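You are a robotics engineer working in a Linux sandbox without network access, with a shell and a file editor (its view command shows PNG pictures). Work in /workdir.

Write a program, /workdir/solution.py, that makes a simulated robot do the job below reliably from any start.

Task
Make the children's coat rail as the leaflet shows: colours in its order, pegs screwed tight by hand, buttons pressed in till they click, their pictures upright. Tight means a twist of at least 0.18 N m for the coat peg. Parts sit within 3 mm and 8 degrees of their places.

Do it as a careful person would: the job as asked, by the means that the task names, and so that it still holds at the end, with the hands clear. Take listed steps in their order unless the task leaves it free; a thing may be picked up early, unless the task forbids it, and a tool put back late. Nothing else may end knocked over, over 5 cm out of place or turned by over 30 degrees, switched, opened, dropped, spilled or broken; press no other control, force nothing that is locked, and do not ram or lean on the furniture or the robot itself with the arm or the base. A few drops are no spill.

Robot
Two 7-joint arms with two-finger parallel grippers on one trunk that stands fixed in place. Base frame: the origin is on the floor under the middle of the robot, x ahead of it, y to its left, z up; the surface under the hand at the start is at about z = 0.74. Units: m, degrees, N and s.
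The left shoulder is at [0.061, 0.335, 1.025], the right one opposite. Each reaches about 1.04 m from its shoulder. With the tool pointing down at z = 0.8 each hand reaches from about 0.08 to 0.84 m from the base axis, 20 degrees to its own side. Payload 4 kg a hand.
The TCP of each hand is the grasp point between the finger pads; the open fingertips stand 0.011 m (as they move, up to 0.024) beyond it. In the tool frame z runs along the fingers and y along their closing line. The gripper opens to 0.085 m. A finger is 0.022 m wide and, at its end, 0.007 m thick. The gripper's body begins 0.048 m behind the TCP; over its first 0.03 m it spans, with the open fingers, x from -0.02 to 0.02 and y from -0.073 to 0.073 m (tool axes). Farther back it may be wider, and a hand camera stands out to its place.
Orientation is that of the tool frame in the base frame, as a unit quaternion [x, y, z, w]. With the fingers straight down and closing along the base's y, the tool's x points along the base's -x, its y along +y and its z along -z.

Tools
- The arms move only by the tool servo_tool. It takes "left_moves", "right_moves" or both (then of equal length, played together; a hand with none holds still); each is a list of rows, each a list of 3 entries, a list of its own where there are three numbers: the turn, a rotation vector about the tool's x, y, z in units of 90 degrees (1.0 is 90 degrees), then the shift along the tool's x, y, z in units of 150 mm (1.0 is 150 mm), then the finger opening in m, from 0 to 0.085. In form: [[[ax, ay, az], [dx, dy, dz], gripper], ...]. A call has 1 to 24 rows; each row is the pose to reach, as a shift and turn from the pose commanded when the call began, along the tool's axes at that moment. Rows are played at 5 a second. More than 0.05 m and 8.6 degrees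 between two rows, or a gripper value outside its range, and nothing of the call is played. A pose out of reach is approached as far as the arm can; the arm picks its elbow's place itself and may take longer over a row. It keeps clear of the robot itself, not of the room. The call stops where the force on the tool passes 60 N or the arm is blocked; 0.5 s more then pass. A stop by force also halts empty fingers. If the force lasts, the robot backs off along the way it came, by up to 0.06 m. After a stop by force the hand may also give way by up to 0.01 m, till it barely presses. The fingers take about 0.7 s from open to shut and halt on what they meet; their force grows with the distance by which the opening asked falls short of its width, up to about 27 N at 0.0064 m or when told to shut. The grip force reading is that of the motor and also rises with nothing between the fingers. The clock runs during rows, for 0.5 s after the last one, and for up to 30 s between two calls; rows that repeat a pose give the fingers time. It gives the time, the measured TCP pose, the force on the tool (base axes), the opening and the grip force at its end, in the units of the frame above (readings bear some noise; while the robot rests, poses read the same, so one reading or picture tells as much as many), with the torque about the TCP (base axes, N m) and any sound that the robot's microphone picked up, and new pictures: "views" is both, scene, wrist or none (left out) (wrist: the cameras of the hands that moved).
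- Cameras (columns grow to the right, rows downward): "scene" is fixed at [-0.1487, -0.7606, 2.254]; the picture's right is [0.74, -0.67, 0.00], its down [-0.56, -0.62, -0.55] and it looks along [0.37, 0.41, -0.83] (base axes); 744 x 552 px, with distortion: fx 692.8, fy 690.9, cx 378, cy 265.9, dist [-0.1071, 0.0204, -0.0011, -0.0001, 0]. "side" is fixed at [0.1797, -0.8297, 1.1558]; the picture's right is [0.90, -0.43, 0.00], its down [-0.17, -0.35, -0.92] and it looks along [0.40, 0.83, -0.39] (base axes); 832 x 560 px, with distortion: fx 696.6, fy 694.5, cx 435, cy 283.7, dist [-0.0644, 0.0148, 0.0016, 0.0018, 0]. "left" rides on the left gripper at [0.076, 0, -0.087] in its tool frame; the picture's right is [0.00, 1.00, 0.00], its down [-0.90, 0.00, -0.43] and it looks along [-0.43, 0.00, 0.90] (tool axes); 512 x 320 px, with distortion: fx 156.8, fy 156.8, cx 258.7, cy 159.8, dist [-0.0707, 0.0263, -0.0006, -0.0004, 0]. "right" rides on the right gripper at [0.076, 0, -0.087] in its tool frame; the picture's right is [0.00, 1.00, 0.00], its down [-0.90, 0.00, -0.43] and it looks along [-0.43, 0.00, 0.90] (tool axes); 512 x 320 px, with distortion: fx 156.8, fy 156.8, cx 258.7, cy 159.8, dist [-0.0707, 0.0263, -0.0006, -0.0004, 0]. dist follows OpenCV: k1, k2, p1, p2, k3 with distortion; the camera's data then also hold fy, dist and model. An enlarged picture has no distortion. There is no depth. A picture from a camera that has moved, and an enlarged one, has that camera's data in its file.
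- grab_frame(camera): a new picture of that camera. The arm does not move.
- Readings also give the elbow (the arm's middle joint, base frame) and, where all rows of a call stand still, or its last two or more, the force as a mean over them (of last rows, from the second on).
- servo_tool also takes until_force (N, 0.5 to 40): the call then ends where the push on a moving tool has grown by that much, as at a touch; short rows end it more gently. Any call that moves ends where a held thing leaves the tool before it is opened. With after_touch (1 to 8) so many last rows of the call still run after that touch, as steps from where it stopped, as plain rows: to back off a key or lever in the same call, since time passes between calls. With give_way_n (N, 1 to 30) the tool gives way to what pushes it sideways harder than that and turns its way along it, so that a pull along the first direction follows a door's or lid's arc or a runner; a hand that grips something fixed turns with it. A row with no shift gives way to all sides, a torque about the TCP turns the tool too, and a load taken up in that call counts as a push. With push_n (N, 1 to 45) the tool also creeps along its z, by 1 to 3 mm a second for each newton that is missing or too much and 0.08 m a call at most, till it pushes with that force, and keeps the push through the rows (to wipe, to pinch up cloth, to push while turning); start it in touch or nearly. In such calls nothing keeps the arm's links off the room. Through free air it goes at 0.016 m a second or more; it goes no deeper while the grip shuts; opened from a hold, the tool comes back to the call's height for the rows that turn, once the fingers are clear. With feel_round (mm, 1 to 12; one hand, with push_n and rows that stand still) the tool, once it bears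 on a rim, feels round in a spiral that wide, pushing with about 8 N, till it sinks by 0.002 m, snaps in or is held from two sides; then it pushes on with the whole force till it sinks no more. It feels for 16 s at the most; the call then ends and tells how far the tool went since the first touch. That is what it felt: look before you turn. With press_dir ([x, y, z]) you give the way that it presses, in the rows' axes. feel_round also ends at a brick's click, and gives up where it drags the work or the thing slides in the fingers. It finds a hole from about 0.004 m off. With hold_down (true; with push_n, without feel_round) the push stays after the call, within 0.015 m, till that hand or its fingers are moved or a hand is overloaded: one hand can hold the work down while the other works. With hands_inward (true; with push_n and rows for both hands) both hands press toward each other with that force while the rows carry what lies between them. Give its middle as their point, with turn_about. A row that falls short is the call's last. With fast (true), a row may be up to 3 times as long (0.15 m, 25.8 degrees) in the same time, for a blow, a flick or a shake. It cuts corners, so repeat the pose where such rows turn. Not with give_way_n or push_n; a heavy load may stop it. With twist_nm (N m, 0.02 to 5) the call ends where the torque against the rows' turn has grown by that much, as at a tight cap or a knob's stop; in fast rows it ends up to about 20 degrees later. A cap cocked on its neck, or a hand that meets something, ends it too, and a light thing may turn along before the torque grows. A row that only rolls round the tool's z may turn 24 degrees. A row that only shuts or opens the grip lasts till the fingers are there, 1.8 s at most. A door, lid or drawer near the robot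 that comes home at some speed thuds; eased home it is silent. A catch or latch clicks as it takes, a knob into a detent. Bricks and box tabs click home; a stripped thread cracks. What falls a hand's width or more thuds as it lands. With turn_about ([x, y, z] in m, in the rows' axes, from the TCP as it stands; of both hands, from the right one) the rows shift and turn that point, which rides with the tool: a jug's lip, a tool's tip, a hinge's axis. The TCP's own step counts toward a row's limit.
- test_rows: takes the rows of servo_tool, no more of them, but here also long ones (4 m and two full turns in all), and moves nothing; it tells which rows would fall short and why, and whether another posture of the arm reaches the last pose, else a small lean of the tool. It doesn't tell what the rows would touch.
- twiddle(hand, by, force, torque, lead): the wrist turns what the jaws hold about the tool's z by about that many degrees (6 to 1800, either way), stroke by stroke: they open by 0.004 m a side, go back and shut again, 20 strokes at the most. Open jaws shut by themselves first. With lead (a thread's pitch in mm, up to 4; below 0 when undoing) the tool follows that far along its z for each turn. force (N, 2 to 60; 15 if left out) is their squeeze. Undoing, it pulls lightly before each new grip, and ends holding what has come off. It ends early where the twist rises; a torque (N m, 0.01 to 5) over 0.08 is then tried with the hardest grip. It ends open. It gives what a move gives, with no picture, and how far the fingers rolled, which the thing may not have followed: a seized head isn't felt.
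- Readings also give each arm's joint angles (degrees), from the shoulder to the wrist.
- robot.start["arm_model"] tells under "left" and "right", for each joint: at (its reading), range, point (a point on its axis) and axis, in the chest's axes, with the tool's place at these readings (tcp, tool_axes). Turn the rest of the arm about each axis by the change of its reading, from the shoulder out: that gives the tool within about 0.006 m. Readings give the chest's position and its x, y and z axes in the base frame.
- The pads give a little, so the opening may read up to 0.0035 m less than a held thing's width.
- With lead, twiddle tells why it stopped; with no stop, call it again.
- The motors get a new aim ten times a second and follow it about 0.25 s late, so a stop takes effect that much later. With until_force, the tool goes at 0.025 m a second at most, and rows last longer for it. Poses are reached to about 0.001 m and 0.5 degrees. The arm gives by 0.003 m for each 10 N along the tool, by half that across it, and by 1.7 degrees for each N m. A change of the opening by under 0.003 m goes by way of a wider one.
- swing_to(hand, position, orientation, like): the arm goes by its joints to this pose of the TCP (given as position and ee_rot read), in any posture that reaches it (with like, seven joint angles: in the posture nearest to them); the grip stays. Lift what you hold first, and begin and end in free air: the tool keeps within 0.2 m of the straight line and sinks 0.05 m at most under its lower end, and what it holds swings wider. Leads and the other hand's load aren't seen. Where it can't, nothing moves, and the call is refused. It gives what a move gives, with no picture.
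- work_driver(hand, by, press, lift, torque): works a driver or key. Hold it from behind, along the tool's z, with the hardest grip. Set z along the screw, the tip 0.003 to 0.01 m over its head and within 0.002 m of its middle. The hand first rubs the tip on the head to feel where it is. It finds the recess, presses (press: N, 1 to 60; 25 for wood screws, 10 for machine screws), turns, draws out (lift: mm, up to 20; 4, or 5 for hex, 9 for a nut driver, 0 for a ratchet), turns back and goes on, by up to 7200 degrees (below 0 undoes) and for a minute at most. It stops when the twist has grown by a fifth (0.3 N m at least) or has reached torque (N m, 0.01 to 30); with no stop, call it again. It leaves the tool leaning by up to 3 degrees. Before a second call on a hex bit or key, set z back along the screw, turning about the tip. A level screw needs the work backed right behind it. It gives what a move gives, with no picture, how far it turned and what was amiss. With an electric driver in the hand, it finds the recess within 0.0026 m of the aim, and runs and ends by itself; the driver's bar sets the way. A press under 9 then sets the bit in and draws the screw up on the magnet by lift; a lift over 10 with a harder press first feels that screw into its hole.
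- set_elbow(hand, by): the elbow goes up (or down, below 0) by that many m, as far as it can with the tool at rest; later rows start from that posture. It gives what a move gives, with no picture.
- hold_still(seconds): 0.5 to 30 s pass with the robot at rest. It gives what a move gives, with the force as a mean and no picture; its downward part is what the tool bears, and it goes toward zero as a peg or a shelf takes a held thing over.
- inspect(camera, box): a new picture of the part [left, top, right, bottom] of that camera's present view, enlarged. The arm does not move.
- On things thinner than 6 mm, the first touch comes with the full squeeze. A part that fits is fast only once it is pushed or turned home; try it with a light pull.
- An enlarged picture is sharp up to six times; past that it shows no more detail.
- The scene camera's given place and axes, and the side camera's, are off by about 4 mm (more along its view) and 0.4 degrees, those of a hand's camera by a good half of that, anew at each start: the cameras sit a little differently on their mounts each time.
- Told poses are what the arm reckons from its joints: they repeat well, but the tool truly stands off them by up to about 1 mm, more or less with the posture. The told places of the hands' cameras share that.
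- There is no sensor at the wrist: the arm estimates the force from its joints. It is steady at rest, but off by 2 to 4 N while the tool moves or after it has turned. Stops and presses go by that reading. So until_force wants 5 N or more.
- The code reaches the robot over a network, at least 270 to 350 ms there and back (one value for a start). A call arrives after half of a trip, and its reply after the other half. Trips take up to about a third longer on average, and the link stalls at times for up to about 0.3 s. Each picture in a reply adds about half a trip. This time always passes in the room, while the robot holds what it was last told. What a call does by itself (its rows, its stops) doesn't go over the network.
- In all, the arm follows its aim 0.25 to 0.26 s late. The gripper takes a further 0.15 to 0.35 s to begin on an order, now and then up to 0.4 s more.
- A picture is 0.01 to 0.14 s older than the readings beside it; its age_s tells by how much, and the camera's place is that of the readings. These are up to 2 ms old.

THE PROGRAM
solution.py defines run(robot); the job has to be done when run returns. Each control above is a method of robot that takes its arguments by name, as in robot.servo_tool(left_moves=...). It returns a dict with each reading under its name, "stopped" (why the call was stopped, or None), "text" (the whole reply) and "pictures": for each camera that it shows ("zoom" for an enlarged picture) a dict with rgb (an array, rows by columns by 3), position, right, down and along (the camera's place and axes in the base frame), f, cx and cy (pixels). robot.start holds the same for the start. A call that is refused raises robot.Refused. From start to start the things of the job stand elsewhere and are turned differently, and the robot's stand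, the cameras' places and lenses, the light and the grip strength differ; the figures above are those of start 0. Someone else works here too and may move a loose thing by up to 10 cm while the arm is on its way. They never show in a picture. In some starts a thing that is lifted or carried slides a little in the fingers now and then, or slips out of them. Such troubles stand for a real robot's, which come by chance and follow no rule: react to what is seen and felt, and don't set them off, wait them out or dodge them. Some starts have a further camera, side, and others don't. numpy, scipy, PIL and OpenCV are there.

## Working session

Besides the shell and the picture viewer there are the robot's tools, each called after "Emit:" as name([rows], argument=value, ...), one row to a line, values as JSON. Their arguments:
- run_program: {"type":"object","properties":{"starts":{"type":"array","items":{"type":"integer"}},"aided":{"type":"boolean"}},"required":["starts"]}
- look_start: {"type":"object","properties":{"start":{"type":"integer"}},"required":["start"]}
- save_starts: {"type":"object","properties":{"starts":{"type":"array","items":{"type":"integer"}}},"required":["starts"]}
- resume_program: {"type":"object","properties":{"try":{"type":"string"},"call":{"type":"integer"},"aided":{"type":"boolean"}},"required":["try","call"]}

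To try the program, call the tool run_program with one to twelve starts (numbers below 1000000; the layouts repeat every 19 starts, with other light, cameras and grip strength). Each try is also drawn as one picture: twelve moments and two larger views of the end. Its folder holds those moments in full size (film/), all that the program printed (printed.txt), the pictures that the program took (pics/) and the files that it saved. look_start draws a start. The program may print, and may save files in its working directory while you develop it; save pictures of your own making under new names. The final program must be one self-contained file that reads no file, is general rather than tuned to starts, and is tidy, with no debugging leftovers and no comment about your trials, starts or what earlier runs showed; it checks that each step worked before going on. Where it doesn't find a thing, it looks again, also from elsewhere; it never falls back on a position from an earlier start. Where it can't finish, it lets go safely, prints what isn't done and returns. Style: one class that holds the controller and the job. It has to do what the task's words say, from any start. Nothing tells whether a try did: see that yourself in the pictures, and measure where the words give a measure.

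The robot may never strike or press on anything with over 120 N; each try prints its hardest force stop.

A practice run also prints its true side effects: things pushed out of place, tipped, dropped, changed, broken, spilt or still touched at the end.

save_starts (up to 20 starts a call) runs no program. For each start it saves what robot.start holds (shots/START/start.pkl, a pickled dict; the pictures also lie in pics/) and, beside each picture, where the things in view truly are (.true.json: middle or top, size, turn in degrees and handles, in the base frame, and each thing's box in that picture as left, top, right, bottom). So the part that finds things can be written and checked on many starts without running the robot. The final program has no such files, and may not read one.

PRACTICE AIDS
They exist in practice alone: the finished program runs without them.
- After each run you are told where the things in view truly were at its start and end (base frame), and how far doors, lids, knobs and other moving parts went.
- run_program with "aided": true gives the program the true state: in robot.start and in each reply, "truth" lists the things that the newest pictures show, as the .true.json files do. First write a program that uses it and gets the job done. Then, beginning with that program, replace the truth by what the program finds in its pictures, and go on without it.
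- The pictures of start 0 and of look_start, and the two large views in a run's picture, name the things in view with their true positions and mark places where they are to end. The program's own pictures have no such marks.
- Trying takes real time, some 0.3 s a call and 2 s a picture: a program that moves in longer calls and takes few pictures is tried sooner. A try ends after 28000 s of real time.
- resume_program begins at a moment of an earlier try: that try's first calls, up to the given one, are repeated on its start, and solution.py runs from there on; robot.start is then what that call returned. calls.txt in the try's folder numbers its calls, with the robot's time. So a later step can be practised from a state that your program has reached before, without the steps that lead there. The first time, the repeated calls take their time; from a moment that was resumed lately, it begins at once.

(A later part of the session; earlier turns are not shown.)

```bash
cd /workdir; sed -n 480,960p job.py
```

```text
                if any((kind, slot) not in self.fitted for slot in range(len(SLOTS))):
                    break
        except RuntimeError as trouble:
            print('Stopped:', trouble)
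        self.finish()

    def get_ready(self):
        for hand in SIDES:
            self.straighten(hand)
        self.find_board()
        for hand in SIDES:
            self.calibrate(hand)
        self.measure_layout()
        self.read_leaflet()
        self.search(self.all_found)

    def persist(self, kind, slot):
        for _ in range(4):
            if (kind, slot) in self.fitted:
                return
            try:
                self.mount(kind, slot)
            except RuntimeError as trouble:
                print(f'{self.order[slot]} place, {kind}: {trouble}')
                self.recover()

    def mount(self, kind, slot):
        """Brings a part to its seat, by way of a free spot as often as it takes, and fits it."""
        seat = self.seat(kind, slot)
        part = self.choose(kind, slot)
        for other in self.loose_near(seat, 0.05, part):
            self.clear_away(other)
        for _ in range(4):
            self.take(part, seat)
            plan = self.plan_put(self.hand, part, part.grip, seat)
            if plan and plan.final:
                flaw = self.insert(seat, plan.tool)
                self.flaws += [f'{kind} {slot + 1} ({flaw})'] if flaw else []
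                self.fitted.add((kind, slot))
                part.loose = False
                return
            self.set_down()
        raise RuntimeError('found no hold from which it can be fitted')

    def clear_away(self, part):
        self.take(part, None)
        self.set_down()

    def recover(self):
        """Frees the hand after a failed step, and looks for whatever it has lost."""
        lost = None if self.gripping() else self.held
        try:
            if self.held and not lost:
                self.set_down()
            else:
                self.let_go()
            if lost:
                above = self.tool()[:3, 3] * LEVEL + (TABLE + 0.21) * UP
                self.travel(pointing_down(above, 30 * SIDES[self.hand], 15), 0.085)
                for box in HALVES:
                    self.scan(self.picture(box), thorough=lost.kind == 'peg')
        except RuntimeError as trouble:
            print('While recovering:', trouble)
            if self.held:
                self.lower(0.2)
                self.let_go()

    def finish(self):
        try:
            self.recover()
            self.rest()
        except RuntimeError as trouble:
            print('The hand could not withdraw:', trouble)
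        undone = [f'{kind} {slot + 1}' for kind in STEPS for slot in range(len(SLOTS))
                  if (kind, slot) not in self.fitted] + self.flaws
        print('Not done (counted from the left): ' + ', '.join(undone) if undone else 'The rail is finished.')

    def seat(self, kind, slot):
        shape = SHAPES[kind]
        return self.board @ pose_of([shape.row, SLOTS[slot], shape.base + shape.half])

    # ------------------------------------------------------------ taking, fitting and setting down

    def take(self, part, seat):
        """Goes to a part, measures it twice on the way in, grasps it and lifts it."""
        for attempt in range(6):
            self.study(part)
            self.raise_elbow()
            plan = self.plan_pick(part, seat)
            if not plan:
                part.sure = False
                if attempt % 2:
                    self.make_way(part, seat)
                continue
            self.failed_grasps.append(plan)
            if self.close_in(part, plan):
                break
            self.failed_grasps.pop()
        else:
            raise RuntimeError('found no way to grasp it')
        tool = part.pose @ inv(plan.grip)
        self.approach(backed(tool, POISE - 0.004), tool, step=0.004)
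        if apart(self.tool(), tool)[0] > 0.003:
            raise RuntimeError('the fingers met something')
        self.set_fingers(0)
        part.grip = inv(self.tool()) @ part.pose
        part.grip[1, 3] = 0
        self.held = part
        if not self.gripping():
            self.held = None
            raise RuntimeError('the fingers did not close on it')
        self.failed_grasps.pop()
        self.forget(part)
        self.move(shifted(self.tool(), 0.025 * UP), 0.008)
        self.measure_grip()

    def close_in(self, part, plan):
        """Brings the open fingers over the part; False if it doesn't lie as the plan took it to."""
        def as_planned():
            self.measure(part)
            tool = part.pose @ inv(plan.grip)
            distance, degrees = apart(tool, plan.tool)
            return distance < 0.01 and degrees < 8 and self.room_to_grasp(part, tool, self.obstacles(part)) > -0.0005

        self.use(plan.hand)
        self.travel(backed(plan.tool, LOOK), 2 * SHAPES[part.kind].radius + GAP)
        self.scan(self.picture(MIDDLE), near=part.pose[:3, 3])
        if not as_planned():
            return False
        self.move(backed(part.pose @ inv(plan.grip), POISE))
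        return as_planned()

    def make_way(self, part, seat):
        """With no grasp to be had, moves a neighbour aside, or else starts from fresh postures."""
        for other in self.loose_near(part.pose, 0.11, part) if seat is not None else []:
            if self.plan_pick(other, None):
                return self.clear_away(other)
        self.rest()
        for hand in SIDES:
            self.straighten(hand)

    def insert(self, seat, tool):
        """Puts the held part into its seat, makes it fast and checks it; gives any flaw that has to stay."""
        part = self.held
        for attempt in range(3):
            self.travel(self.viewpoint(part, tool))
            seat = self.measure_seat(part.kind, seat)
            tool = self.line_up(part, seat, tool)
            if self.enter(part, tool, feel=attempt > 0):
                break
        else:
            raise RuntimeError('it does not go in')
        tight = part.kind != 'peg' or self.screw()
        around = self.tool()
        self.let_go()
        flaw = self.check_seated(part, seat) if tight else 'it does not come tight'
        if flaw and 'snap' not in self.heard and (part.kind != 'peg' or self.unscrew(part, around)):
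            raise RuntimeError(flaw)
        if part.kind == 'button' and 'snap' not in self.heard:
            self.press(seat)
            return self.check_seated(part, seat) if 'snap' in self.heard else 'it does not click'
        return flaw

    def line_up(self, part, seat, tool):
        """Brings the part down to just over its seat, and gives the tool pose that puts it in."""
        entry = SHAPES[part.kind].entry
        for attempt in range(4):
            self.measure_grip()
            if not self.fit_to_insert(part, part.grip):
                raise RuntimeError('it has shifted in the fingers')
            if part.kind != 'button':
                seat = stood(seat[:3, 3], UP, (tool @ part.grip)[:3, 0])
            tool = seat @ inv(part.grip)
            high, low = (shifted(tool, (entry + gap) * UP) for gap in (0.014, 0.004))
            distance, degrees = apart(self.tool(), low)
            if attempt == 3 or (distance < 0.0015 and degrees < 1):
                break
            # The last stretch is straight down, so that the joints' friction acts as it will in the seat.
            self.traverse(path(self.tool(), high, 0.015) + path(high, low, 0.004))
        return tool

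    def enter(self, part, tool, feel):
        """Lowers the part into its seat; True if it went in. A peg stops at the thread's start."""
        shape = SHAPES[part.kind]
        self.heard = ''

        def entered():
            return 'snap' in self.heard or self.tool()[2, 3] - tool[2, 3] < shape.proud

        self.approach(shifted(tool, (shape.entry + 0.003) * UP), shifted(tool, -0.003 * UP))
        if feel and not entered():
            self.push(10, feel_round=3)
        return entered()

    def press(self, seat):
        """Presses on a button with the shut fingertips, harder each time, until it clicks."""
        over = pose_of(apply(seat, (SHAPES['button'].half + fingertip(0) + 0.012) * UP), self.tool()[:3, :3])
        self.set_fingers(0)
        self.move(over)
        self.lower(0.018)
        for newtons in (15, 25, 40):
            if 'snap' not in self.heard:
                self.push(newtons)
        self.let_go()
        self.set_fingers(0.05)

    def screw(self):
        """Turns the peg down its stud; True once the twist has risen to tight."""
        rolled = 0
        for _ in range(6):
            torque = TIGHT if rolled < 2200 else STILL_TIGHT
            reply = self.call('twiddle', hand=self.hand, by=900, force=15, torque=torque, lead=THREAD)
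            rolled += reply.get('fingers rolled', 0)
            if 'hold nothing' in (reply['stopped'] or ''):
                raise RuntimeError('the peg has left the fingers')
            if 'rose to the torque' in (reply['stopped'] or ''):
                return True
        return False

    def unscrew(self, part, around):
        """Goes back round a peg that does not sit right and undoes it; True once it is in the hand."""
        self.approach(around, step=0.004)
        self.held = part
        for _ in range(3):
            self.call('twiddle', hand=self.hand, by=-900, force=60, torque=1, lead=-THREAD)
            if self.gripping():
                self.arms[self.hand].opening = 0
                self.forget(part)
                return True
        self.held = None
        self.let_go()
        return False

    def set_down(self):
        """Stands or lays the held part on a free spot that both hands reach."""
        part = self.held
        plan = self.plan_put(self.hand, part, part.grip, None)
        if not plan:
            raise RuntimeError('found no spot to set it down')
        self.travel(shifted(plan.tool, 0.025 * UP))
        self.measure_grip()
        now = self.tool() @ part.grip
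        self.lower(now[2, 3] - rest_height(SHAPES[part.kind], now[:3, 2]) - self.ground(now[:3, 3]) + 0.002)
        self.let_go()

    def let_go(self):
        """Opens the fingers and draws the hand up; a part that was in them is noted where it stays."""
        part, still_held = self.held, self.gripping()
        if part:
            self.held = None
            if still_held or self.state[self.hand + '_gripper_width'] > 2 * SHAPES[part.kind].radius:
                part.pose = self.tool() @ part.grip
                part.sightings, part.sure = [Record(way=-UP, score=1, pose=part.pose)], True
                self.parts.append(part)
        arm = self.arms[self.hand]
        width = self.state[self.hand + '_gripper_width']
        if arm.opening == 0 and width > 0.01:
            self.set_fingers(min(0.085, width + 0.010))
        rise = CRUISE + 0.01 - apply(self.tool(), hull(arm.opening))[:, 2].min()
        if rise > 0:
            self.move(shifted(self.tool(), max(rise, 0.06) * UP), 0.015)

    # ------------------------------------------------------------ planning

    def plan_pick(self, part, seat):
        """The best hand and grasp that are clear of everything and leave a way on."""
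        obstacles, things = self.obstacles(part), self.things(part) + self.margins()
        cloud = hull(2 * SHAPES[part.kind].radius + GAP)
        options = sorted(self.grasps(part, seat), key=lambda option: option.cost)
        for first in range(0, len(options), 40):
            batch = [option for option in options[first:first + 40]
                     if self.room_to_grasp(part, option.tool, obstacles) > 0]
            for option in batch:
                option.cost += crowding(apply(option.tool, cloud), things)
            for option in sorted(batch, key=lambda option: option.cost):
                hand, look = option.hand, backed(option.tool, LOOK)
                way = self.route(hand, self.tool(hand), self.joints(hand), look, cloud, self.obstacles())
                joints = way and self.rehearsed(hand, way.joints, path(look, option.tool))
                if joints is not None and self.plan_put(hand, part, option.grip, seat if option.direct else None,
                                                        (option.tool, joints), only_final=option.direct):
                    return option
        return None

    def grasps(self, part, seat):
        """Grasps across a part's axis within reach, costed by the handling that they leave to do."""
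        shape, axis = SHAPES[part.kind], part.pose[:3, 2]
        held_at = apply(part.pose, shape.hold * UP)
        level = unit(np.cross(UP, axis)) if abs(axis[2]) < 0.999 else LEFT
        tip = fingertip(2 * shape.radius)
        for spin, pitch in product(range(0, 360, 15), (0, 12, 18, 24, 30, 37, 45, 55, 68, 90, 112, 135)):
            for sign, at_corner in product((1, -1) if pitch else (1,), (False, True)):
                y = turn(axis, spin) @ level
                z = turn(y, sign * pitch) @ -axis
                lean = angle(z, -UP)
                if lean > 50 or (at_corner and (part.kind != 'collar' or not 0 < pitch < 35)):
                    continue
                rotation = np.column_stack([np.cross(y, z), y, z])
                # A leaning hand takes a thin collar with the lower corners of its pads.
                depth = (shape.depth - 0.004 * np.sin(np.radians(pitch))) / np.cos(np.radians(pitch))
                spot = [-sign * 0.007, 0, tip - depth] if at_corner else [0, 0, tip - shape.depth]
                tool = pose_of(held_at - rotation @ spot, rotation)
                grip = inv(tool) @ part.pose
                failed = [old.hand for old in self.failed_grasps if norm(old.tool[:3, 3] - tool[:3, 3]) < 0.02
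                          for _ in range(1 + 2 * (abs(old.tool[:3, 1] @ y) > 0.9))]
                cost = (lean + pitch) / 30 + 10 * (pitch > STEEPEST) + at_corner
                for hand in SIDES:
                    if self.stretch(hand, tool) < REACH:
                        effort = cost + self.strain(hand, tool) + 2 * failed.count(hand)
                        yield Record(hand=hand, tool=tool, grip=grip, direct=False, cost=effort + 10)
                        if seat is not None and not pitch and self.stretch(hand, seat @ inv(grip)) < REACH:
                            effort += self.strain(hand, seat @ inv(grip)) if part.kind == 'button' else 0
                            yield Record(hand=hand, tool=tool, grip=grip, direct=True, cost=effort)

    def plan_put(self, hand, part, grip, seat, start=None, only_final=False):
        """The tool pose that puts a part, held so, into its seat, or failing that on a free spot."""
        shape = SHAPES[part.kind]
        tool, joints = start or (self.tool(hand), self.joints(hand))
        axis = DOWN @ grip[:3, 2]
        lying = angle(axis, UP) > STEEPEST
        rest_axis = unit(axis * LEVEL) if lying else UP
        level = swing(axis, rest_axis) @ DOWN
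        rotations = [turn(UP, yaw) @ level for yaw in range(0, 360, 15)]
        groups = []
        if seat is not None and self.fit_to_insert(part, grip):
            upright = [(seat @ inv(grip))[:3, :3]] if part.kind == 'button' else rotations
            groups.append((True, seat[:3, 3], upright))
        if not only_final:
            groups += [(False, spot + rest_height(shape, rest_axis) * UP, rotations) for spot in self.free_spots(part)]
        obstacles, things = self.obstacles(part), self.things(part)
        fingers = np.vstack([hull(2 * shape.radius), hull(2 * shape.radius + 0.010)])
        cloud = np.vstack([hull(2 * shape.radius), apply(grip, skin(shape))])
        for final, centre, choices in groups:
            options = []
            for rotation in choices:
                goal = pose_of(centre - rotation @ grip[:3, 3], rotation)
                points = apply(goal, fingers)
                if self.stretch(hand, goal) < REACH and clearance(points, obstacles) > -0.001:
                    # A part laid down points sideways, where a leaning hand gets at it best.
                    cost = self.strain(hand, goal) + crowding(points, things) + 3 * abs(rotation[0] @ grip[:3, 2])
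                    options.append((cost + abs(wrap(yaw_of(goal) - yaw_of(tool))) / 200, goal))
            for _, goal in sorted(options, key=lambda option: option[0])[:8]:
                hover = self.viewpoint(part, goal, cloud) if final else shifted(goal, 0.025 * UP)
                way = self.route(hand, tool, joints, hover, cloud, obstacles)
                if way and self.rehearsed(hand, way.joints, path(hover, goal)) is not None:
                    return Record(tool=goal, final=final)
        return None

    @staticmethod
    def fit_to_insert(part, grip):
        """Whether the part lies straight enough in the fingers; a peg must also be on the wrist's axis."""
        pitch = angle(grip[:3, 2], -UP)
        return pitch < 3 and abs(grip[0, 3]) < 0.0015 if part.kind == 'peg' else pitch < 7

    def viewpoint(self, part, tool, cloud=None):
        """A clear pose over the seat from which the camera sees it past the held part."""
        cloud = self.cloud() if cloud is None else cloud
        for height in np.arange(0.02, 0.09, 0.01):
            pose = shifted(tool, (SHAPES[part.kind].entry + height) * UP - 0.028 * tool[:3, 0])
            if clearance(apply(pose, cloud), self.obstacles(part)) > 0.004:
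                break
        return pose

    def free_spots(self, part):
        """The roomiest few places on the table between the robot and the mat."""
        front = apply(self.board, self.layout.mat[0][0] * AHEAD)[0]
        others = [other.pose[:3, 3] for other in self.parts if other is not part]
        spots = [np.array([front - x, y, TABLE]) for x in (0.07, 0.12) for y in np.linspace(-0.18, 0.18, 7)]

        def merit(spot):
            room = min([0.13] + [norm((spot - other) * LEVEL) for other in others])
            return room - 0.1 * abs(spot[1]) + 0.1 * spot[0]

        return sorted(spots, key=merit, reverse=True)[:3]

    def route(self, hand, start, joints, goal, cloud, obstacles):
        """Legs up, across and down to a pose that the hand and the arm can follow, or None."""
        height = CRUISE - min((cloud @ pose[2, :3]).min() for pose in (start, goal))
        for lift, long_way in product((0, 0.02, 0.04), (False, True)):
            above = [shifted(pose, max(0, height + lift - pose[2, 3]) * UP) for pose in (start, goal)]
            legs = [path(start, above[0], 0.02), path(*above, long_way=long_way), path(above[1], goal, 0.02)]
            if (all(clearance(apply(pose, cloud), obstacles) > 0.006 for pose in legs[1])
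                    and all(clearance(apply(pose, cloud), obstacles) > 0 for pose in legs[2])):
                end = self.rehearsed(hand, joints, sum(legs, []))
                if end is not None:
                    needed = [above[0][2, 3] > start[2, 3] + MM, True, above[1][2, 3] > goal[2, 3] + MM]
                    return Record(legs=[leg for leg, need in zip(legs, needed) if need], joints=end)
                if long_way:
                    break
        return None

    def rehearsed(self, hand, joints, poses):
        """The joint angles after these poses, if the arm keeps clear of the room and of the resting arm."""
        x, y, z = REST
        other = block(np.diag([1, -SIDES[hand], 1, 1]), (-1, x + 0.11), (y - 0.11, 1), (z - 0.04, 2))
        return rehearse(self.arms[hand], joints, poses, self.room() + [other])

    def room_to_grasp(self, part, tool, obstacles):
        """The clearance of the hand on its way in to a grasp, and as it closes."""
        width = 2 * SHAPES[part.kind].radius
        open_hand = hull(width + GAP)
        return clearance(apply(tool, np.vstack([hull(width)] + [open_hand - back * UP for back in (0, 0.02, 0.05)])),
                         obstacles)

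    def stretch(self, hand, tool):
        """The distance from the shoulder to the wrist once the tool is lifted from this pose."""
        return norm(backed(tool, WRIST)[:3, 3] + 0.07 * UP - self.arms[hand].points[1])

    def strain(self, hand, tool):
        """A cost for a stretched arm, and for a camera that is not toward the robot's middle."""
        return 15 * max(0, self.stretch(hand, tool) - 0.64) + abs((SIDES[hand] * yaw_of(tool) + 30) % 360 - 80) / 150

    def room(self):
        """What the whole arm keeps clear of: the table, whatever stands beside it, leaflet and shelf."""
        far, board, layout = (-2, 2), self.board, self.layout
        room = [block(board, far, far, (0, TABLE + 0.0007)), block(board, (0.09, 2), far, (HEADROOM + 0.015, 2))]
        if layout:
            room += [block(board, far, (-2, layout.table[0] + 0.01), (0, 2)),
                     block(board, far, (layout.table[1] - 0.01, 2), (0, 2)),
                     block(layout.leaflet, (-0.005, 0.1), np.add(layout.leaflet_ends, [-0.005, 0.005]), (-0.01, 0.35))]
        return room

    def things(self, but=None):
        """The parts, studs and leaflet as obstacles."""
        studs = [drum(self.board @ pose_of([STUD_ROW, y, BOARD + 0.011]), SHAPES['stud']) for y in SLOTS]
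        return [drum(part.pose, SHAPES[part.kind]) for part in self.parts if part is not but] + studs + self.room()[2:]

    def obstacles(self, but=None):
        (x, y), board = BOARD_HALF, self.board
        fixed = [block(board, (-x - 0.002, x + 0.002), (-y, y), (0, BOARD + 0.0007))]
        fixed += [block(board, (-x - 0.014, x + 0.014), (end - 0.026, end + 0.026), (0, BOARD - 0.002))
                  for end in (-y + 0.009, y - 0.009)]
        if self.layout:
            fixed.append(block(board, *(self.layout.mat + [-0.001, 0.001]), (0, MAT + 0.0007)))
        return fixed + self.room()[:2] + self.things(but)

    def margins(self):
        """The strip behind the mat, where other people's things may lie, is best kept out of."""
        return [block(self.board, (self.layout.mat[0][1] + 0.02, 2), (-2, 2), (0, CRUISE))]

    def ground(self, point):
        """The height of the surface under a point."""
        x, y, _ = apply(inv(self.board), point)
        (front, back), (right, left) = self.layout.mat
        if abs(x) < BOARD_HALF[0] and abs(y) < BOARD_HALF[1]:
            return BOARD
        return MAT if front < x < back and right < y < left else TABLE

    # ------------------------------------------------------------ finding the workplace

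    def find_board(self):
        x, y = BOARD_HALF
        curves = [circle(SHAPES['socket'].radius, 0, 0.003)] * len(SLOTS)
        curves = [(points + [SOCKET_ROW, slot, 0], tangents) for (points, tangents), slot in zip(curves, SLOTS)]
        corners = np.array([(-x, -y, 0), (-x, y, 0), (x, y, 0), (x, -y, 0)])
        curves += [(np.linspace(a, b, 20), np.tile(unit(b - a), (20, 1))) for a, b in zip(corners, np.roll(corners, 1, 0))]
        points, tangents = map(np.vstack, zip(*curves))
        for ahead, side in product((0.55, 0.45), (0, -0.15, 0.15)):
            self.use('left' if side > 0 else 'right')
            self.travel(pointing_down([ahead, side, TABLE + 0.24], 0, 8), 0.085)
            view = self.picture(MIDDLE)
            guesses = [pose_of([ahead, side, BOARD], turn(UP, yaw)) for yaw in range(-10, 11, 2)]
            found = [(*sweep(view, apply(pose, points), tangents @ pose[:3, :3].T, 0.14, 0.002), pose) for pose in guesses]
            score, shift, pose = max(found, key=lambda one: one[0])
            if score > 0.3:
                self.board = shifted(pose, shift - BOARD * UP)
                return
        raise RuntimeError('cannot find the board')

    def calibrate(self, hand):
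        """Zeroes an arm's height on the board, then finds from sights of the sockets how its camera
        sits and where this arm has the board."""
        self.use(hand)
        arm, side = self.arms[hand], SIDES[hand]
        spot = apply(self.board, [0, 0.044 * side, BOARD + fingertip(0) + 0.012])
        self.travel(pointing_down(spot, 30 * side), 0)
        if not self.lower(0.035):
            raise RuntimeError('cannot feel the board')
        self.picture(MIDDLE)
        arm.offset[2] += BOARD + fingertip(0) - self.tool()[2, 3]
        sights = []
        for yaw, height in ((15, 0.07), (15, 0.18), (100, 0.12), (190, 0.18), (190, 0.07)):
```

```bash
cd /workdir; sed -n 960,1413p job.py
```

```text
        for yaw, height in ((15, 0.07), (15, 0.18), (100, 0.12), (190, 0.18), (190, 0.07)):
            over = apply(self.board, [SOCKET_ROW, SLOTS[2 - side], BOARD + height])
            self.travel(pointing_down(over, yaw * side), 0.085)
            for y in SLOTS[1 - side:4 - side]:
                socket = np.array([SOCKET_ROW, y, BOARD])
                if self.in_sight(apply(self.board, socket)):
                    view = self.close_up(apply(self.board, socket), 0.035)
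                    _, pose = slide(view, SHAPES['socket'], self.board @ pose_of(socket), 0.014)
                    score, pose = fit_level(view, SHAPES['socket'], pose, 0.005)
                    if score > 0.5:
                        sights.append((view, socket, project(view, pose[:3, 3])))
        if len(sights) < 7:
            raise RuntimeError('cannot make out the sockets')
        spread = np.array([0.003] * 3 + [0.005] * 3 + [0.02, 0.02, 0.03])

        def board_of(scaled):
            x, y, yaw = (scaled * spread)[6:]
            return shifted(self.board @ pose_of(0, turn(UP, np.degrees(yaw))), [x, y, 0])

        def misses(scaled):
            fix, board = (scaled * spread)[:6], board_of(scaled)
            return np.concatenate([scaled] + [
                (project(corrected(view, fix), apply(board, socket)) - pixel) * (view.eye[2] - BOARD) / view.f / (0.2 * MM)
                for view, socket, pixel in sights])

        scaled = least_squares(misses, np.zeros(9), loss='soft_l1').x
        arm.camera_fix = (scaled * spread)[:6]
        arm.offset[:2] -= (scaled * spread)[6:8]
        self.board[:3, :3] = board_of(scaled)[:3, :3]

    def measure_layout(self):
        """Finds the edges of mat, table and leaflet: each is where wood begins or ends."""
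        views = []

        def edge(x, y, way, half_width, height, wood):
            steps = np.arange(0, 0.4, MM)
            lines = [x, y, height] + steps[:, None, None] * way + np.linspace(-1, 1, 25)[:, None] * half_width * np.cross(UP, way)
            pixels = [project(view, apply(self.board, lines)) for view in views]
            seen = sum(inside(view, at).sum(1) for view, at in zip(views, pixels))
            wooden = sum((inside(view, at) * sample(view.wood, at)).sum(1) for view, at in zip(views, pixels))
            changed = (seen > 0) & ((wooden > seen / 2) == wood) | (seen == 0) & (not wood)
            runs = np.flatnonzero(np.convolve(changed, np.ones(8), 'valid') == 8)
            return np.dot([x, y, 0], np.abs(way)) + way.sum() * steps[runs[0]] if len(runs) else np.nan

        for sideways in (0.25, 0.12, 0.36):
            views += self.tour(sideways)
            x, y = BOARD_HALF
            front, back = (edge(s * (x + 0.02), 0, s * AHEAD, y, MAT, True) for s in (-1, 1))
            right, left = (edge(0, s * (y + 0.03), s * LEFT, 0.09, MAT, True) for s in (-1, 1))
            table = [edge(-0.1, end + 0.02 * s, s * LEFT, 0.1, TABLE, False) for s, end in ((-1, right), (1, left))]
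            foot = edge(back + 0.008, 0, AHEAD, 0.15, TABLE + 0.001, False)
            ends = [edge(foot + 0.006, 0, s * LEFT, 0.002, TABLE + 0.009, True) for s in (-1, 1)]
            if np.isfinite([front, back, right, left, foot, *table, *ends]).all():
                self.layout = Record(mat=np.array([[front, back], [right, left]]), table=table, leaflet_ends=ends,
                                     leaflet=self.board @ pose_of([foot, 0, TABLE], turn(LEFT, LEAFLET_LEAN)))
                return
        raise RuntimeError('cannot make out the mat and the leaflet')

    def read_leaflet(self):
        """Reads the order of the colours from the last two of the three panels in the bottom row."""
        self.use('right')
        right, left = self.layout.leaflet_ends
        width = (left - right) / 3
        for aside, panel in product((0, -0.06), (0.52, 1.5)):
            middle = apply(self.layout.leaflet, [0, right + panel * width, 0.055])
            self.travel(pointing_down(middle + [-0.13, aside, 0.14], -10, 30), 0.085)
            view = self.close_up(middle, 0.05)
            along, up = np.meshgrid(np.linspace(-0.46, 0.46, 240) * width, np.linspace(-0.03, 0.03, 100))
            pixels = project(view, middle + np.dstack([0 * up, along, up]) @ self.layout.leaflet[:3, :3].T)
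            places = {colour: along[sample(mask, pixels) > 0] for colour, mask in view.colours.items()}
            if min(map(len, places.values())) > 25:
                order = sorted(places, key=lambda colour: -np.median(places[colour]))
                gaps = -np.diff([np.median(places[colour]) for colour in order])
                if gaps.min() > 0.6 * gaps.max():
                    self.order = order
                    return
        raise RuntimeError('cannot read the leaflet')

    # ------------------------------------------------------------ finding the parts

    def tour(self, sideways):
        """Takes both hands over the table in turn, and yields what they see."""
        for hand in sorted(SIDES, key=lambda hand: hand != self.hand):
            self.use(hand)
            for ahead, height, lean in ((-0.19, 0.24, 0), (-0.02, 0.21, 0), (0.14, 0.18, 15)):
                place = apply(self.board, [ahead, sideways * SIDES[hand], TABLE + height])
                self.raise_elbow()
                for yaw in (10, 30, 50):
                    if self.travel(pointing_down(place, yaw * SIDES[hand], lean), 0.085, optional=True):
                        yield from map(self.picture, HALVES)
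                        break

    def search(self, enough):
        """Looks the table over, from other places each time, until there is enough."""
        for sideways, thorough in ((0.25, False), (0.07, True), (0.36, True), (0.2, True)):
            for view in self.tour(sideways) if not enough() else []:
                self.scan(view, thorough=thorough)
                if thorough and enough():
                    return

    def all_found(self):
        return all(sum(part.kind == kind for part in self.parts) >= len(SLOTS) for kind in STEPS)

    def choose(self, kind, slot):
        """The part for a slot. Of the pegs, one that lies on the board goes first, then the leftmost."""
        colour = None if kind == 'peg' else self.order[slot]
        wanted = len(SLOTS) - sum(done == 'peg' for done, _ in self.fitted) if kind == 'peg' else 1

        def fitting():
            return [part for part in self.parts if part.loose and (part.kind, part.colour) == (kind, colour)]

        self.search(lambda: len(fitting()) >= wanted)
        if not fitting():
            raise RuntimeError('cannot find it')
        return max(fitting(), key=lambda part: (self.ground(part.pose[:3, 3]) == BOARD, part.pose[1, 3]))

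    def loose_near(self, pose, distance, but):
        def away(part):
            return norm((part.pose - pose)[:2, 3])

        return sorted((part for part in self.parts if part.loose and part is not but and away(part) < distance), key=away)

    def scan(self, view, near=None, thorough=False):
        """Takes a close look at whatever in a wide view is not yet known to be there."""
        leads = [(('button', 'collar'), colour, point) for colour, mask in view.colours.items()
                 for point in patches(view, mask, MAT + 0.006, 200, 4000)]
        leads += [(('peg',), None, point) for point in self.peg_leads(view, thorough)]
        for kinds, colour, point in leads:
            ray = unit(point - view.eye)
            slack = 0.008 if near is not None and norm(point - near) < 0.12 else 0.022
            known = any(norm(np.cross(ray, part.pose[:3, 3] - view.eye)) < (slack if part.loose else 0.03)
                        for part in self.parts if part.colour == colour and part.kind in kinds)
            if not known and self.on_table(point):
                self.examine(kinds, colour, point)
        for point in patches(view, view.wood, MAT + 0.005, 15, 150):
            on_mat = all(self.ground(point + 0.02 * way) == MAT for way in (AHEAD, -AHEAD, LEFT, -LEFT))
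            if on_mat and not any(norm(part.pose[:3, 3] - point) < SHAPES[part.kind].radius for part in self.parts):
                self.examine_dowel(point)

    def on_table(self, point):
        x, y, _ = apply(inv(self.board), point)
        foot = apply(inv(self.board), self.layout.leaflet[:3, 3])[0]
        before_leaflet = self.layout.leaflet_ends[0] < y < self.layout.leaflet_ends[1]
        return self.layout.table[0] < y < self.layout.table[1] and x < foot + (0.03 if before_leaflet else 0.12)

    def peg_leads(self, view, thorough):
        """Places where the edges look like a standing peg or, if thorough, a leaning or lying one."""
        shape, leads = SHAPES['peg'], []
        for axes, reach in [([UP], 0.024)] + [(tilted_axes((45, 86), 20), 0.04)] * thorough:
            for x, y in product(np.arange(0.2, 1, 2 * reach), np.arange(-0.72, 0.73, 2 * reach)):
                centre = np.array([x, y, MAT + 0.02])
                if inside(view, project(view, centre), -30) and self.on_table(centre - reach * AHEAD):
                    poses = [stood([x, y, self.ground(centre) + rest_height(shape, axis)], axis) for axis in axes]
                    score, pose = max((slide(view, shape, pose, reach, 0.002) for pose in poses), key=lambda s: s[0])
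                    head = project(view, apply(pose, 0.02 * UP + circle(0.008, 0, 1)[0]))
                    if score > 0.3 and (sample(view.wood, head[None]) & ~sample(view.colours['yellow'], head[None])).mean() > 0.7:
                        leads.append((score, pose[:3, 3]))
        return [point for _, point in sorted(leads, key=lambda lead: -lead[0])[:8]]

    def examine(self, kinds, colour, point, expected=None):
        """Looks closely at a place for a part of these kinds, and notes and returns the one found."""
        view = self.close_up(point, 0.05)

        def resting(kind, axis):
            centre = cast(view, project(view, point), self.ground(point) + rest_height(SHAPES[kind], axis))
            return kind, stood(centre, axis)

        first = [(expected.kind, expected.pose)] if expected else [resting(kind, UP) for kind in kinds]
        fits = best_fits(view, first, 0.014)
        if fits[0].score < 0.65 or not lies_flat(fits[0].pose):
            axes = [UP] + (tilted_axes((45, 86), 24) if 'peg' in kinds else tilted_axes((27, 60, 90), 12))
            fits += best_fits(view, [resting(kind, axis) for kind in kinds for axis in axes], 0.014)
        best = max(fits, key=lambda found: found.score)
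        body = project(view, apply(best.pose, 0.85 * skin(SHAPES[best.kind])))
        if best.score < 0.5 or sample(view.colours.get(colour, view.wood), body[None]).mean() < 0.5:
            return None
        part = self.record(best.kind, colour, best.pose)
        if part.loose:
            self.update(part, view, [found for found in fits if found.kind == part.kind])
        return part

    def examine_dowel(self, point):
        """Notes one of the pins that stand on the mat, which the fingertips have to miss."""
        view, shape = self.close_up(point, 0.025), SHAPES['dowel']
        score, pose = fit_level(view, shape, slide(view, shape, pose_of(point), 0.006, 0.0007)[1])
        top, around = (project(view, apply(pose, circle(radius, shape.half, 1)[0]))[None] for radius in (0.002, 0.006))
        if score > 0.35 and sample(view.wood, top).mean() > 0.7 and sample(view.bare, around).mean() > 0.55:
            self.record('dowel', None, pose).pose = pose

    def record(self, kind, colour, pose):
        """The record of a part, made if there is none yet."""
        for part in self.parts:
            if (part.kind, part.colour) == (kind, colour) and (colour or apart(part.pose, pose)[0] < 0.025):
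                return part
        self.parts.append(Record(kind=kind, colour=colour, pose=pose, loose=kind != 'dowel', grip=None,
                                 sightings=[], sure=False))
        return self.parts[-1]

    def update(self, part, view, fits):
        """Takes the fit that sights from other sides bear out: in one picture, a tilted part
        has the outline of its mirror image."""
        way = unit(view.eye - fits[0].pose[:3, 3])

        def support(found):
            return max([0] + [old.score for old in part.sightings if angle(old.way, way) > 15
                              and apart(old.pose, found.pose)[0] < 0.012
                              and abs(old.pose[:3, 2] @ found.pose[:3, 2]) > np.cos(np.radians(12))])

        best = max(fits, key=lambda found: found.score + 0.4 * support(found))
        pose = self.bed(view, SHAPES[part.kind], best.pose)
        part.sure = (pose is not None and lies_flat(pose)) or support(best) > 0.45
        part.sightings += [Record(way=way, score=found.score, pose=found.pose) for found in fits]
        pose = best.pose if pose is None else pose
        if part.kind == 'button':
            part.pose = read_face(view, pose)
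        else:
            part.pose = stood(pose[:3, 3], pose[:3, 2], part.pose[:3, 0])

    def bed(self, view, shape, pose):
        """Sharpens a pose by the knowledge that the part rests on a surface; None if it seems to be higher up."""
        flat = lies_flat(pose)
        if flat:
            pose = stood(pose[:3, 3], UP * np.sign(pose[2, 2]))
        lowest = min(apply(pose, skin(shape)), key=lambda point: point[2])
        height = self.ground(pose[:3, 3] if flat else lowest) + rest_height(shape, pose[:3, 2])
        if pose[2, 3] > height + 0.0055:
            return None
        pose = pose_of(cast(view, project(view, pose[:3, 3]), height), pose[:3, :3])
        return fit(view, shape, pose, 1e-6, [1e-6 if flat else 0.02] * 2, (1, 0.7, 0.5))[1]

    def study(self, part):
        """Looks at a part from further sides while its pose is in doubt."""
        for back, aside in ((0.04, -0.08), (0.04, 0.08), (0.1, 0)):
            if not part.sure:
                self.use('left' if part.pose[1, 3] > 0 else 'right')
                over = part.pose[:3, 3] + [-back, aside, 0.11]
                if self.travel(pointing_down(over, 15 * SIDES[self.hand], 10), 0.085, optional=True):
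                    self.measure(part)

    def forget(self, part):
        self.parts = [other for other in self.parts if other is not part]

    def measure(self, part):
        """Measures a part where it is thought to lie. If it is gone, looks about and gives up the try."""
        if not self.in_sight(part.pose[:3, 3]):
            return
        if self.examine((part.kind,), part.colour, part.pose[:3, 3], part) is not part:
            self.forget(part)
            self.move(backed(self.tool(), 0.04))
            for box in HALVES:
                self.scan(self.picture(box))
            raise RuntimeError('it is not where it was')

    def measure_grip(self):
        """Measures how the held part lies in the fingers: between the pads it can only shift and pitch."""
        part = self.held
        shape = SHAPES[part.kind]
        view = self.close_up((self.tool() @ part.grip)[:3, 3], 0.035)
        tool, pivot = self.tool(), pose_of(shape.hold * UP)
        axis = unit(part.grip[:3, 2] * [1, 0, 1])
        expected = tool @ pose_of(part.grip[:3, 3], np.column_stack([np.cross(LEFT, axis), LEFT, axis]))
        for pitches, reach in (([0], 0.004), (range(-48, 49, 8), 0.014)):
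            guesses = [(part.kind, expected @ pivot @ pose_of(0, turn(LEFT, pitch)) @ inv(pivot)) for pitch in pitches]
            best = best_fits(view, guesses, reach, tilt=(1e-6, 0.1))[0]
            if best.score > 0.55:
                break
        if best.score < 0.4 or not self.gripping():
            raise RuntimeError('cannot see it between the fingers')
        pose = best.pose
        if angle(pose[:3, 2], -tool[:3, 2]) < 2:
            _, pose = fit_level(view, shape, stood(pose[:3, 3], -tool[:3, 2]), 0.005)
        pose = stood(pose[:3, 3], pose[:3, 2], (tool @ part.grip)[:3, 0])
        if part.kind == 'button' and angle(pose[:3, 2], unit(view.eye - pose[:3, 3])) < 70:
            pose = read_face(view, pose)
        part.grip = inv(tool) @ pose

    def measure_seat(self, kind, seat):
        """Measures the socket or stud with the camera of the hand that is about to meet it."""
        mark = SHAPES['socket' if kind == 'button' else 'stud']
        top = BOARD if kind == 'button' else BOARD + 0.015
        pose = pose_of(seat[:3, 3] * LEVEL + (top - mark.half) * UP)
        view = self.close_up(pose[:3, 3], 0.025)
        score, pose = fit_level(view, mark, slide(view, mark, pose, 0.004, 0.0005)[1])
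        if score < 0.4:
            raise RuntimeError('cannot make out its place on the board')
        return shifted(seat, (pose - seat)[:3, 3] * LEVEL)

    def check_seated(self, part, seat):
        """What is wrong, if anything, with a part that has been put into its seat."""
        view = self.close_up(seat[:3, 3], 0.04)
        best = best_fits(view, [(part.kind, seat)], 0.005)[0]
        if best.score < 0.4 or apart(best.pose, seat)[0] > 0.004 or not lies_flat(best.pose):
            return 'it does not sit in its place'
        part.pose = fit_level(view, SHAPES[part.kind], seat)[1]
        if part.kind == 'button' and apart(read_face(view, part.pose), seat)[1] > 7:
            return 'its picture is not upright'
        return None

    # ------------------------------------------------------------ the cameras

    def picture(self, box):
        """An enlarged view from the working hand. Its camera's place tells the tool's better than the readings do."""
        arm = self.arms[self.hand]
        view = make_view(self.call('inspect', camera=self.hand, box=box)['pictures']['zoom'])
        arm.misreading = (self.told_pose(self.hand) - pose_of(view.eye, view.axes.T) @ inv(CAMERA))[:3, 3]
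        view.eye += arm.offset
        return corrected(view, arm.camera_fix)

    def whole_view(self):
        """The camera of the working hand as it stands now."""
        arm = self.arms[self.hand]
        camera = self.tool() @ CAMERA
        return Record(eye=camera[:3, 3], axes=camera[:3, :3].T, f=arm.f, centre=arm.centre, size=arm.size)

    def in_sight(self, point):
        column, row = project(self.whole_view(), point)
        return 40 < column < 470 and 30 < row < 200

    def close_up(self, point, half_height):
        view = self.whole_view()
        half = max(27, view.f * half_height / max(0.05, (point - view.eye) @ view.axes[2])) * np.array([1.6, 1])
        half = np.minimum(half, view.size / 2)
        middle = np.clip(project(view, point), half, view.size - half)
        return self.picture([int(round(edge)) for edge in (*(middle - half), *(middle + half))])

    # ------------------------------------------------------------ the arms

    def make_arm(self, hand):
        model, picture = self.state['arm_model'][hand], self.state['pictures'][hand]
        chest = pose_of(self.state['chest position'], np.transpose(self.state['chest axes']))
        return Record(at=np.array(model['at']), points=apply(chest, model['point']),
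                      axes=unit(np.array(model['axis']) @ chest[:3, :3].T),
                      tool=chest @ pose_of(model['tcp'], np.transpose(model['tool_axes'])),
                      f=picture['f'], centre=np.array([picture['cx'], picture['cy']]),
                      size=np.array(picture['rgb'].shape[1::-1]), camera_fix=np.zeros(6),
                      offset=np.zeros(3), misreading=np.zeros(3), opening=0.085)

    def call(self, control, **arguments):
        try:
            reply = getattr(self.robot, control)(**arguments)
        except self.robot.Refused as refusal:
            raise RuntimeError(f'{control} was refused: {refusal}') from refusal
        self.state.update(reply)
        self.heard += str(reply.get('heard', ''))
        return reply

    def told_pose(self, hand):
        return pose_of(self.state[hand + '_position'], Rotation.from_quat(self.state[hand + '_ee_rot']).as_matrix())

    def tool(self, hand=None):
        arm = self.arms[hand or self.hand]
        return shifted(self.told_pose(hand or self.hand), arm.offset - arm.misreading)

    def joints(self, hand):
        return np.radians(self.state[hand + '_joint angles'])

    def gripping(self):
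        width = self.state[self.hand + '_gripper_width']
        return self.held is not None and abs(width - 2 * SHAPES[self.held.kind].radius) < 0.004

    def cloud(self):
        """Points of the working hand and of what it holds."""
        if not self.held:
            return hull(self.arms[self.hand].opening)
        shape = SHAPES[self.held.kind]
        return np.vstack([hull(2 * shape.radius), apply(self.held.grip, skin(shape))])

    def follow(self, poses, **options):
        """Plays poses as rows; gives the reason if the robot stopped short."""
        for first in range(0, len(poses), 24):
            steps = [inv(self.tool()) @ pose for pose in poses[first:first + 24]]
            rows = [[(rotvec(step[:3, :3]) / (np.pi / 2)).tolist(), (step[:3, 3] / 0.15).tolist(),
                     self.arms[self.hand].opening] for step in steps]
            stopped = self.call('servo_tool', **{self.hand + '_moves': rows}, **options)['stopped']
            if self.held and not self.gripping():
                raise RuntimeError('it has slipped out of the fingers')
            if stopped:
                return stopped
        return None

    def traverse(self, poses):
        stopped = self.follow(poses)
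        if stopped or apart(self.tool(), poses[-1])[0] > 0.015:
            raise RuntimeError(f'the hand did not get through: {stopped or "it fell short"}')

    def move(self, goal, step=0.02):
        self.traverse(path(self.tool(), goal, step))

    def travel(self, goal, opening=None, optional=False):
        """Goes to a pose over the top of everything on the table."""
        arm = self.arms[self.hand]
        cloud = self.cloud() if opening is None else np.vstack([self.cloud(), hull(opening)])
        way = self.route(self.hand, self.tool(), self.joints(self.hand), goal, cloud, self.obstacles())
        if not way and not optional:
            raise RuntimeError('found no way there')
        for leg in way.legs if way else []:
            if opening is not None and (leg is way.legs[-1] or norm((leg[-1] - self.tool())[:2, 3]) > 0.005):
                arm.opening = opening
            self.traverse(leg)
        return way is not None

    def approach(self, *goals, step=0.002):
        """Goes gently through these poses until the hand or its load touches; True if it did."""
        poses = sum((path(start, goal, step) for start, goal in zip((self.tool(),) + goals, goals)), [])
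        return bool(self.follow(poses, until_force=8))

    def lower(self, most):
        return self.approach(shifted(self.tool(), -most * UP))

    def push(self, newtons, **options):
        self.follow([self.tool()] * 5, push_n=newtons, **options)

    def set_fingers(self, opening):
        self.arms[self.hand].opening = opening
        self.follow([self.tool()])

    def rest_pose(self, hand):
        return pointing_down(REST * [1, SIDES[hand], 1], 45 * SIDES[hand])

    def rest(self):
        if apart(self.tool(), self.rest_pose(self.hand))[0] > 0.03:
            self.raise_elbow()
            self.travel(self.rest_pose(self.hand), 0.085)
            self.raise_elbow()

    def use(self, hand):
        if hand != self.hand:
            self.rest()
            self.hand = hand

    def straighten(self, hand):
        """Swings an arm to its rest, with the elbow up and every joint well inside its range."""
        pose = self.rest_pose(hand)
        self.hand = hand
        try:
            self.call('swing_to', hand=hand, position=pose[:3, 3].tolist(), like=REST_JOINTS,
                      orientation=Rotation.from_matrix(pose[:3, :3]).as_quat().tolist())
        except RuntimeError:
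            self.rest()

    def raise_elbow(self):
        """Brings the working arm's elbow back up when it has drifted to a side."""
        points = arm_state(self.arms[self.hand], self.joints(self.hand))[2]
        if abs(unit(np.cross(UP, points[5] - points[1])) @ (points[3] - points[1])) > 0.07:
            self.call('set_elbow', hand=self.hand, by=0.1)


def crowding(points, things):
    """A cost for coming near to things."""
    return 150 * max(0, 0.015 - clearance(points, things))


def run(robot):
    CoatRail(robot).build()
```

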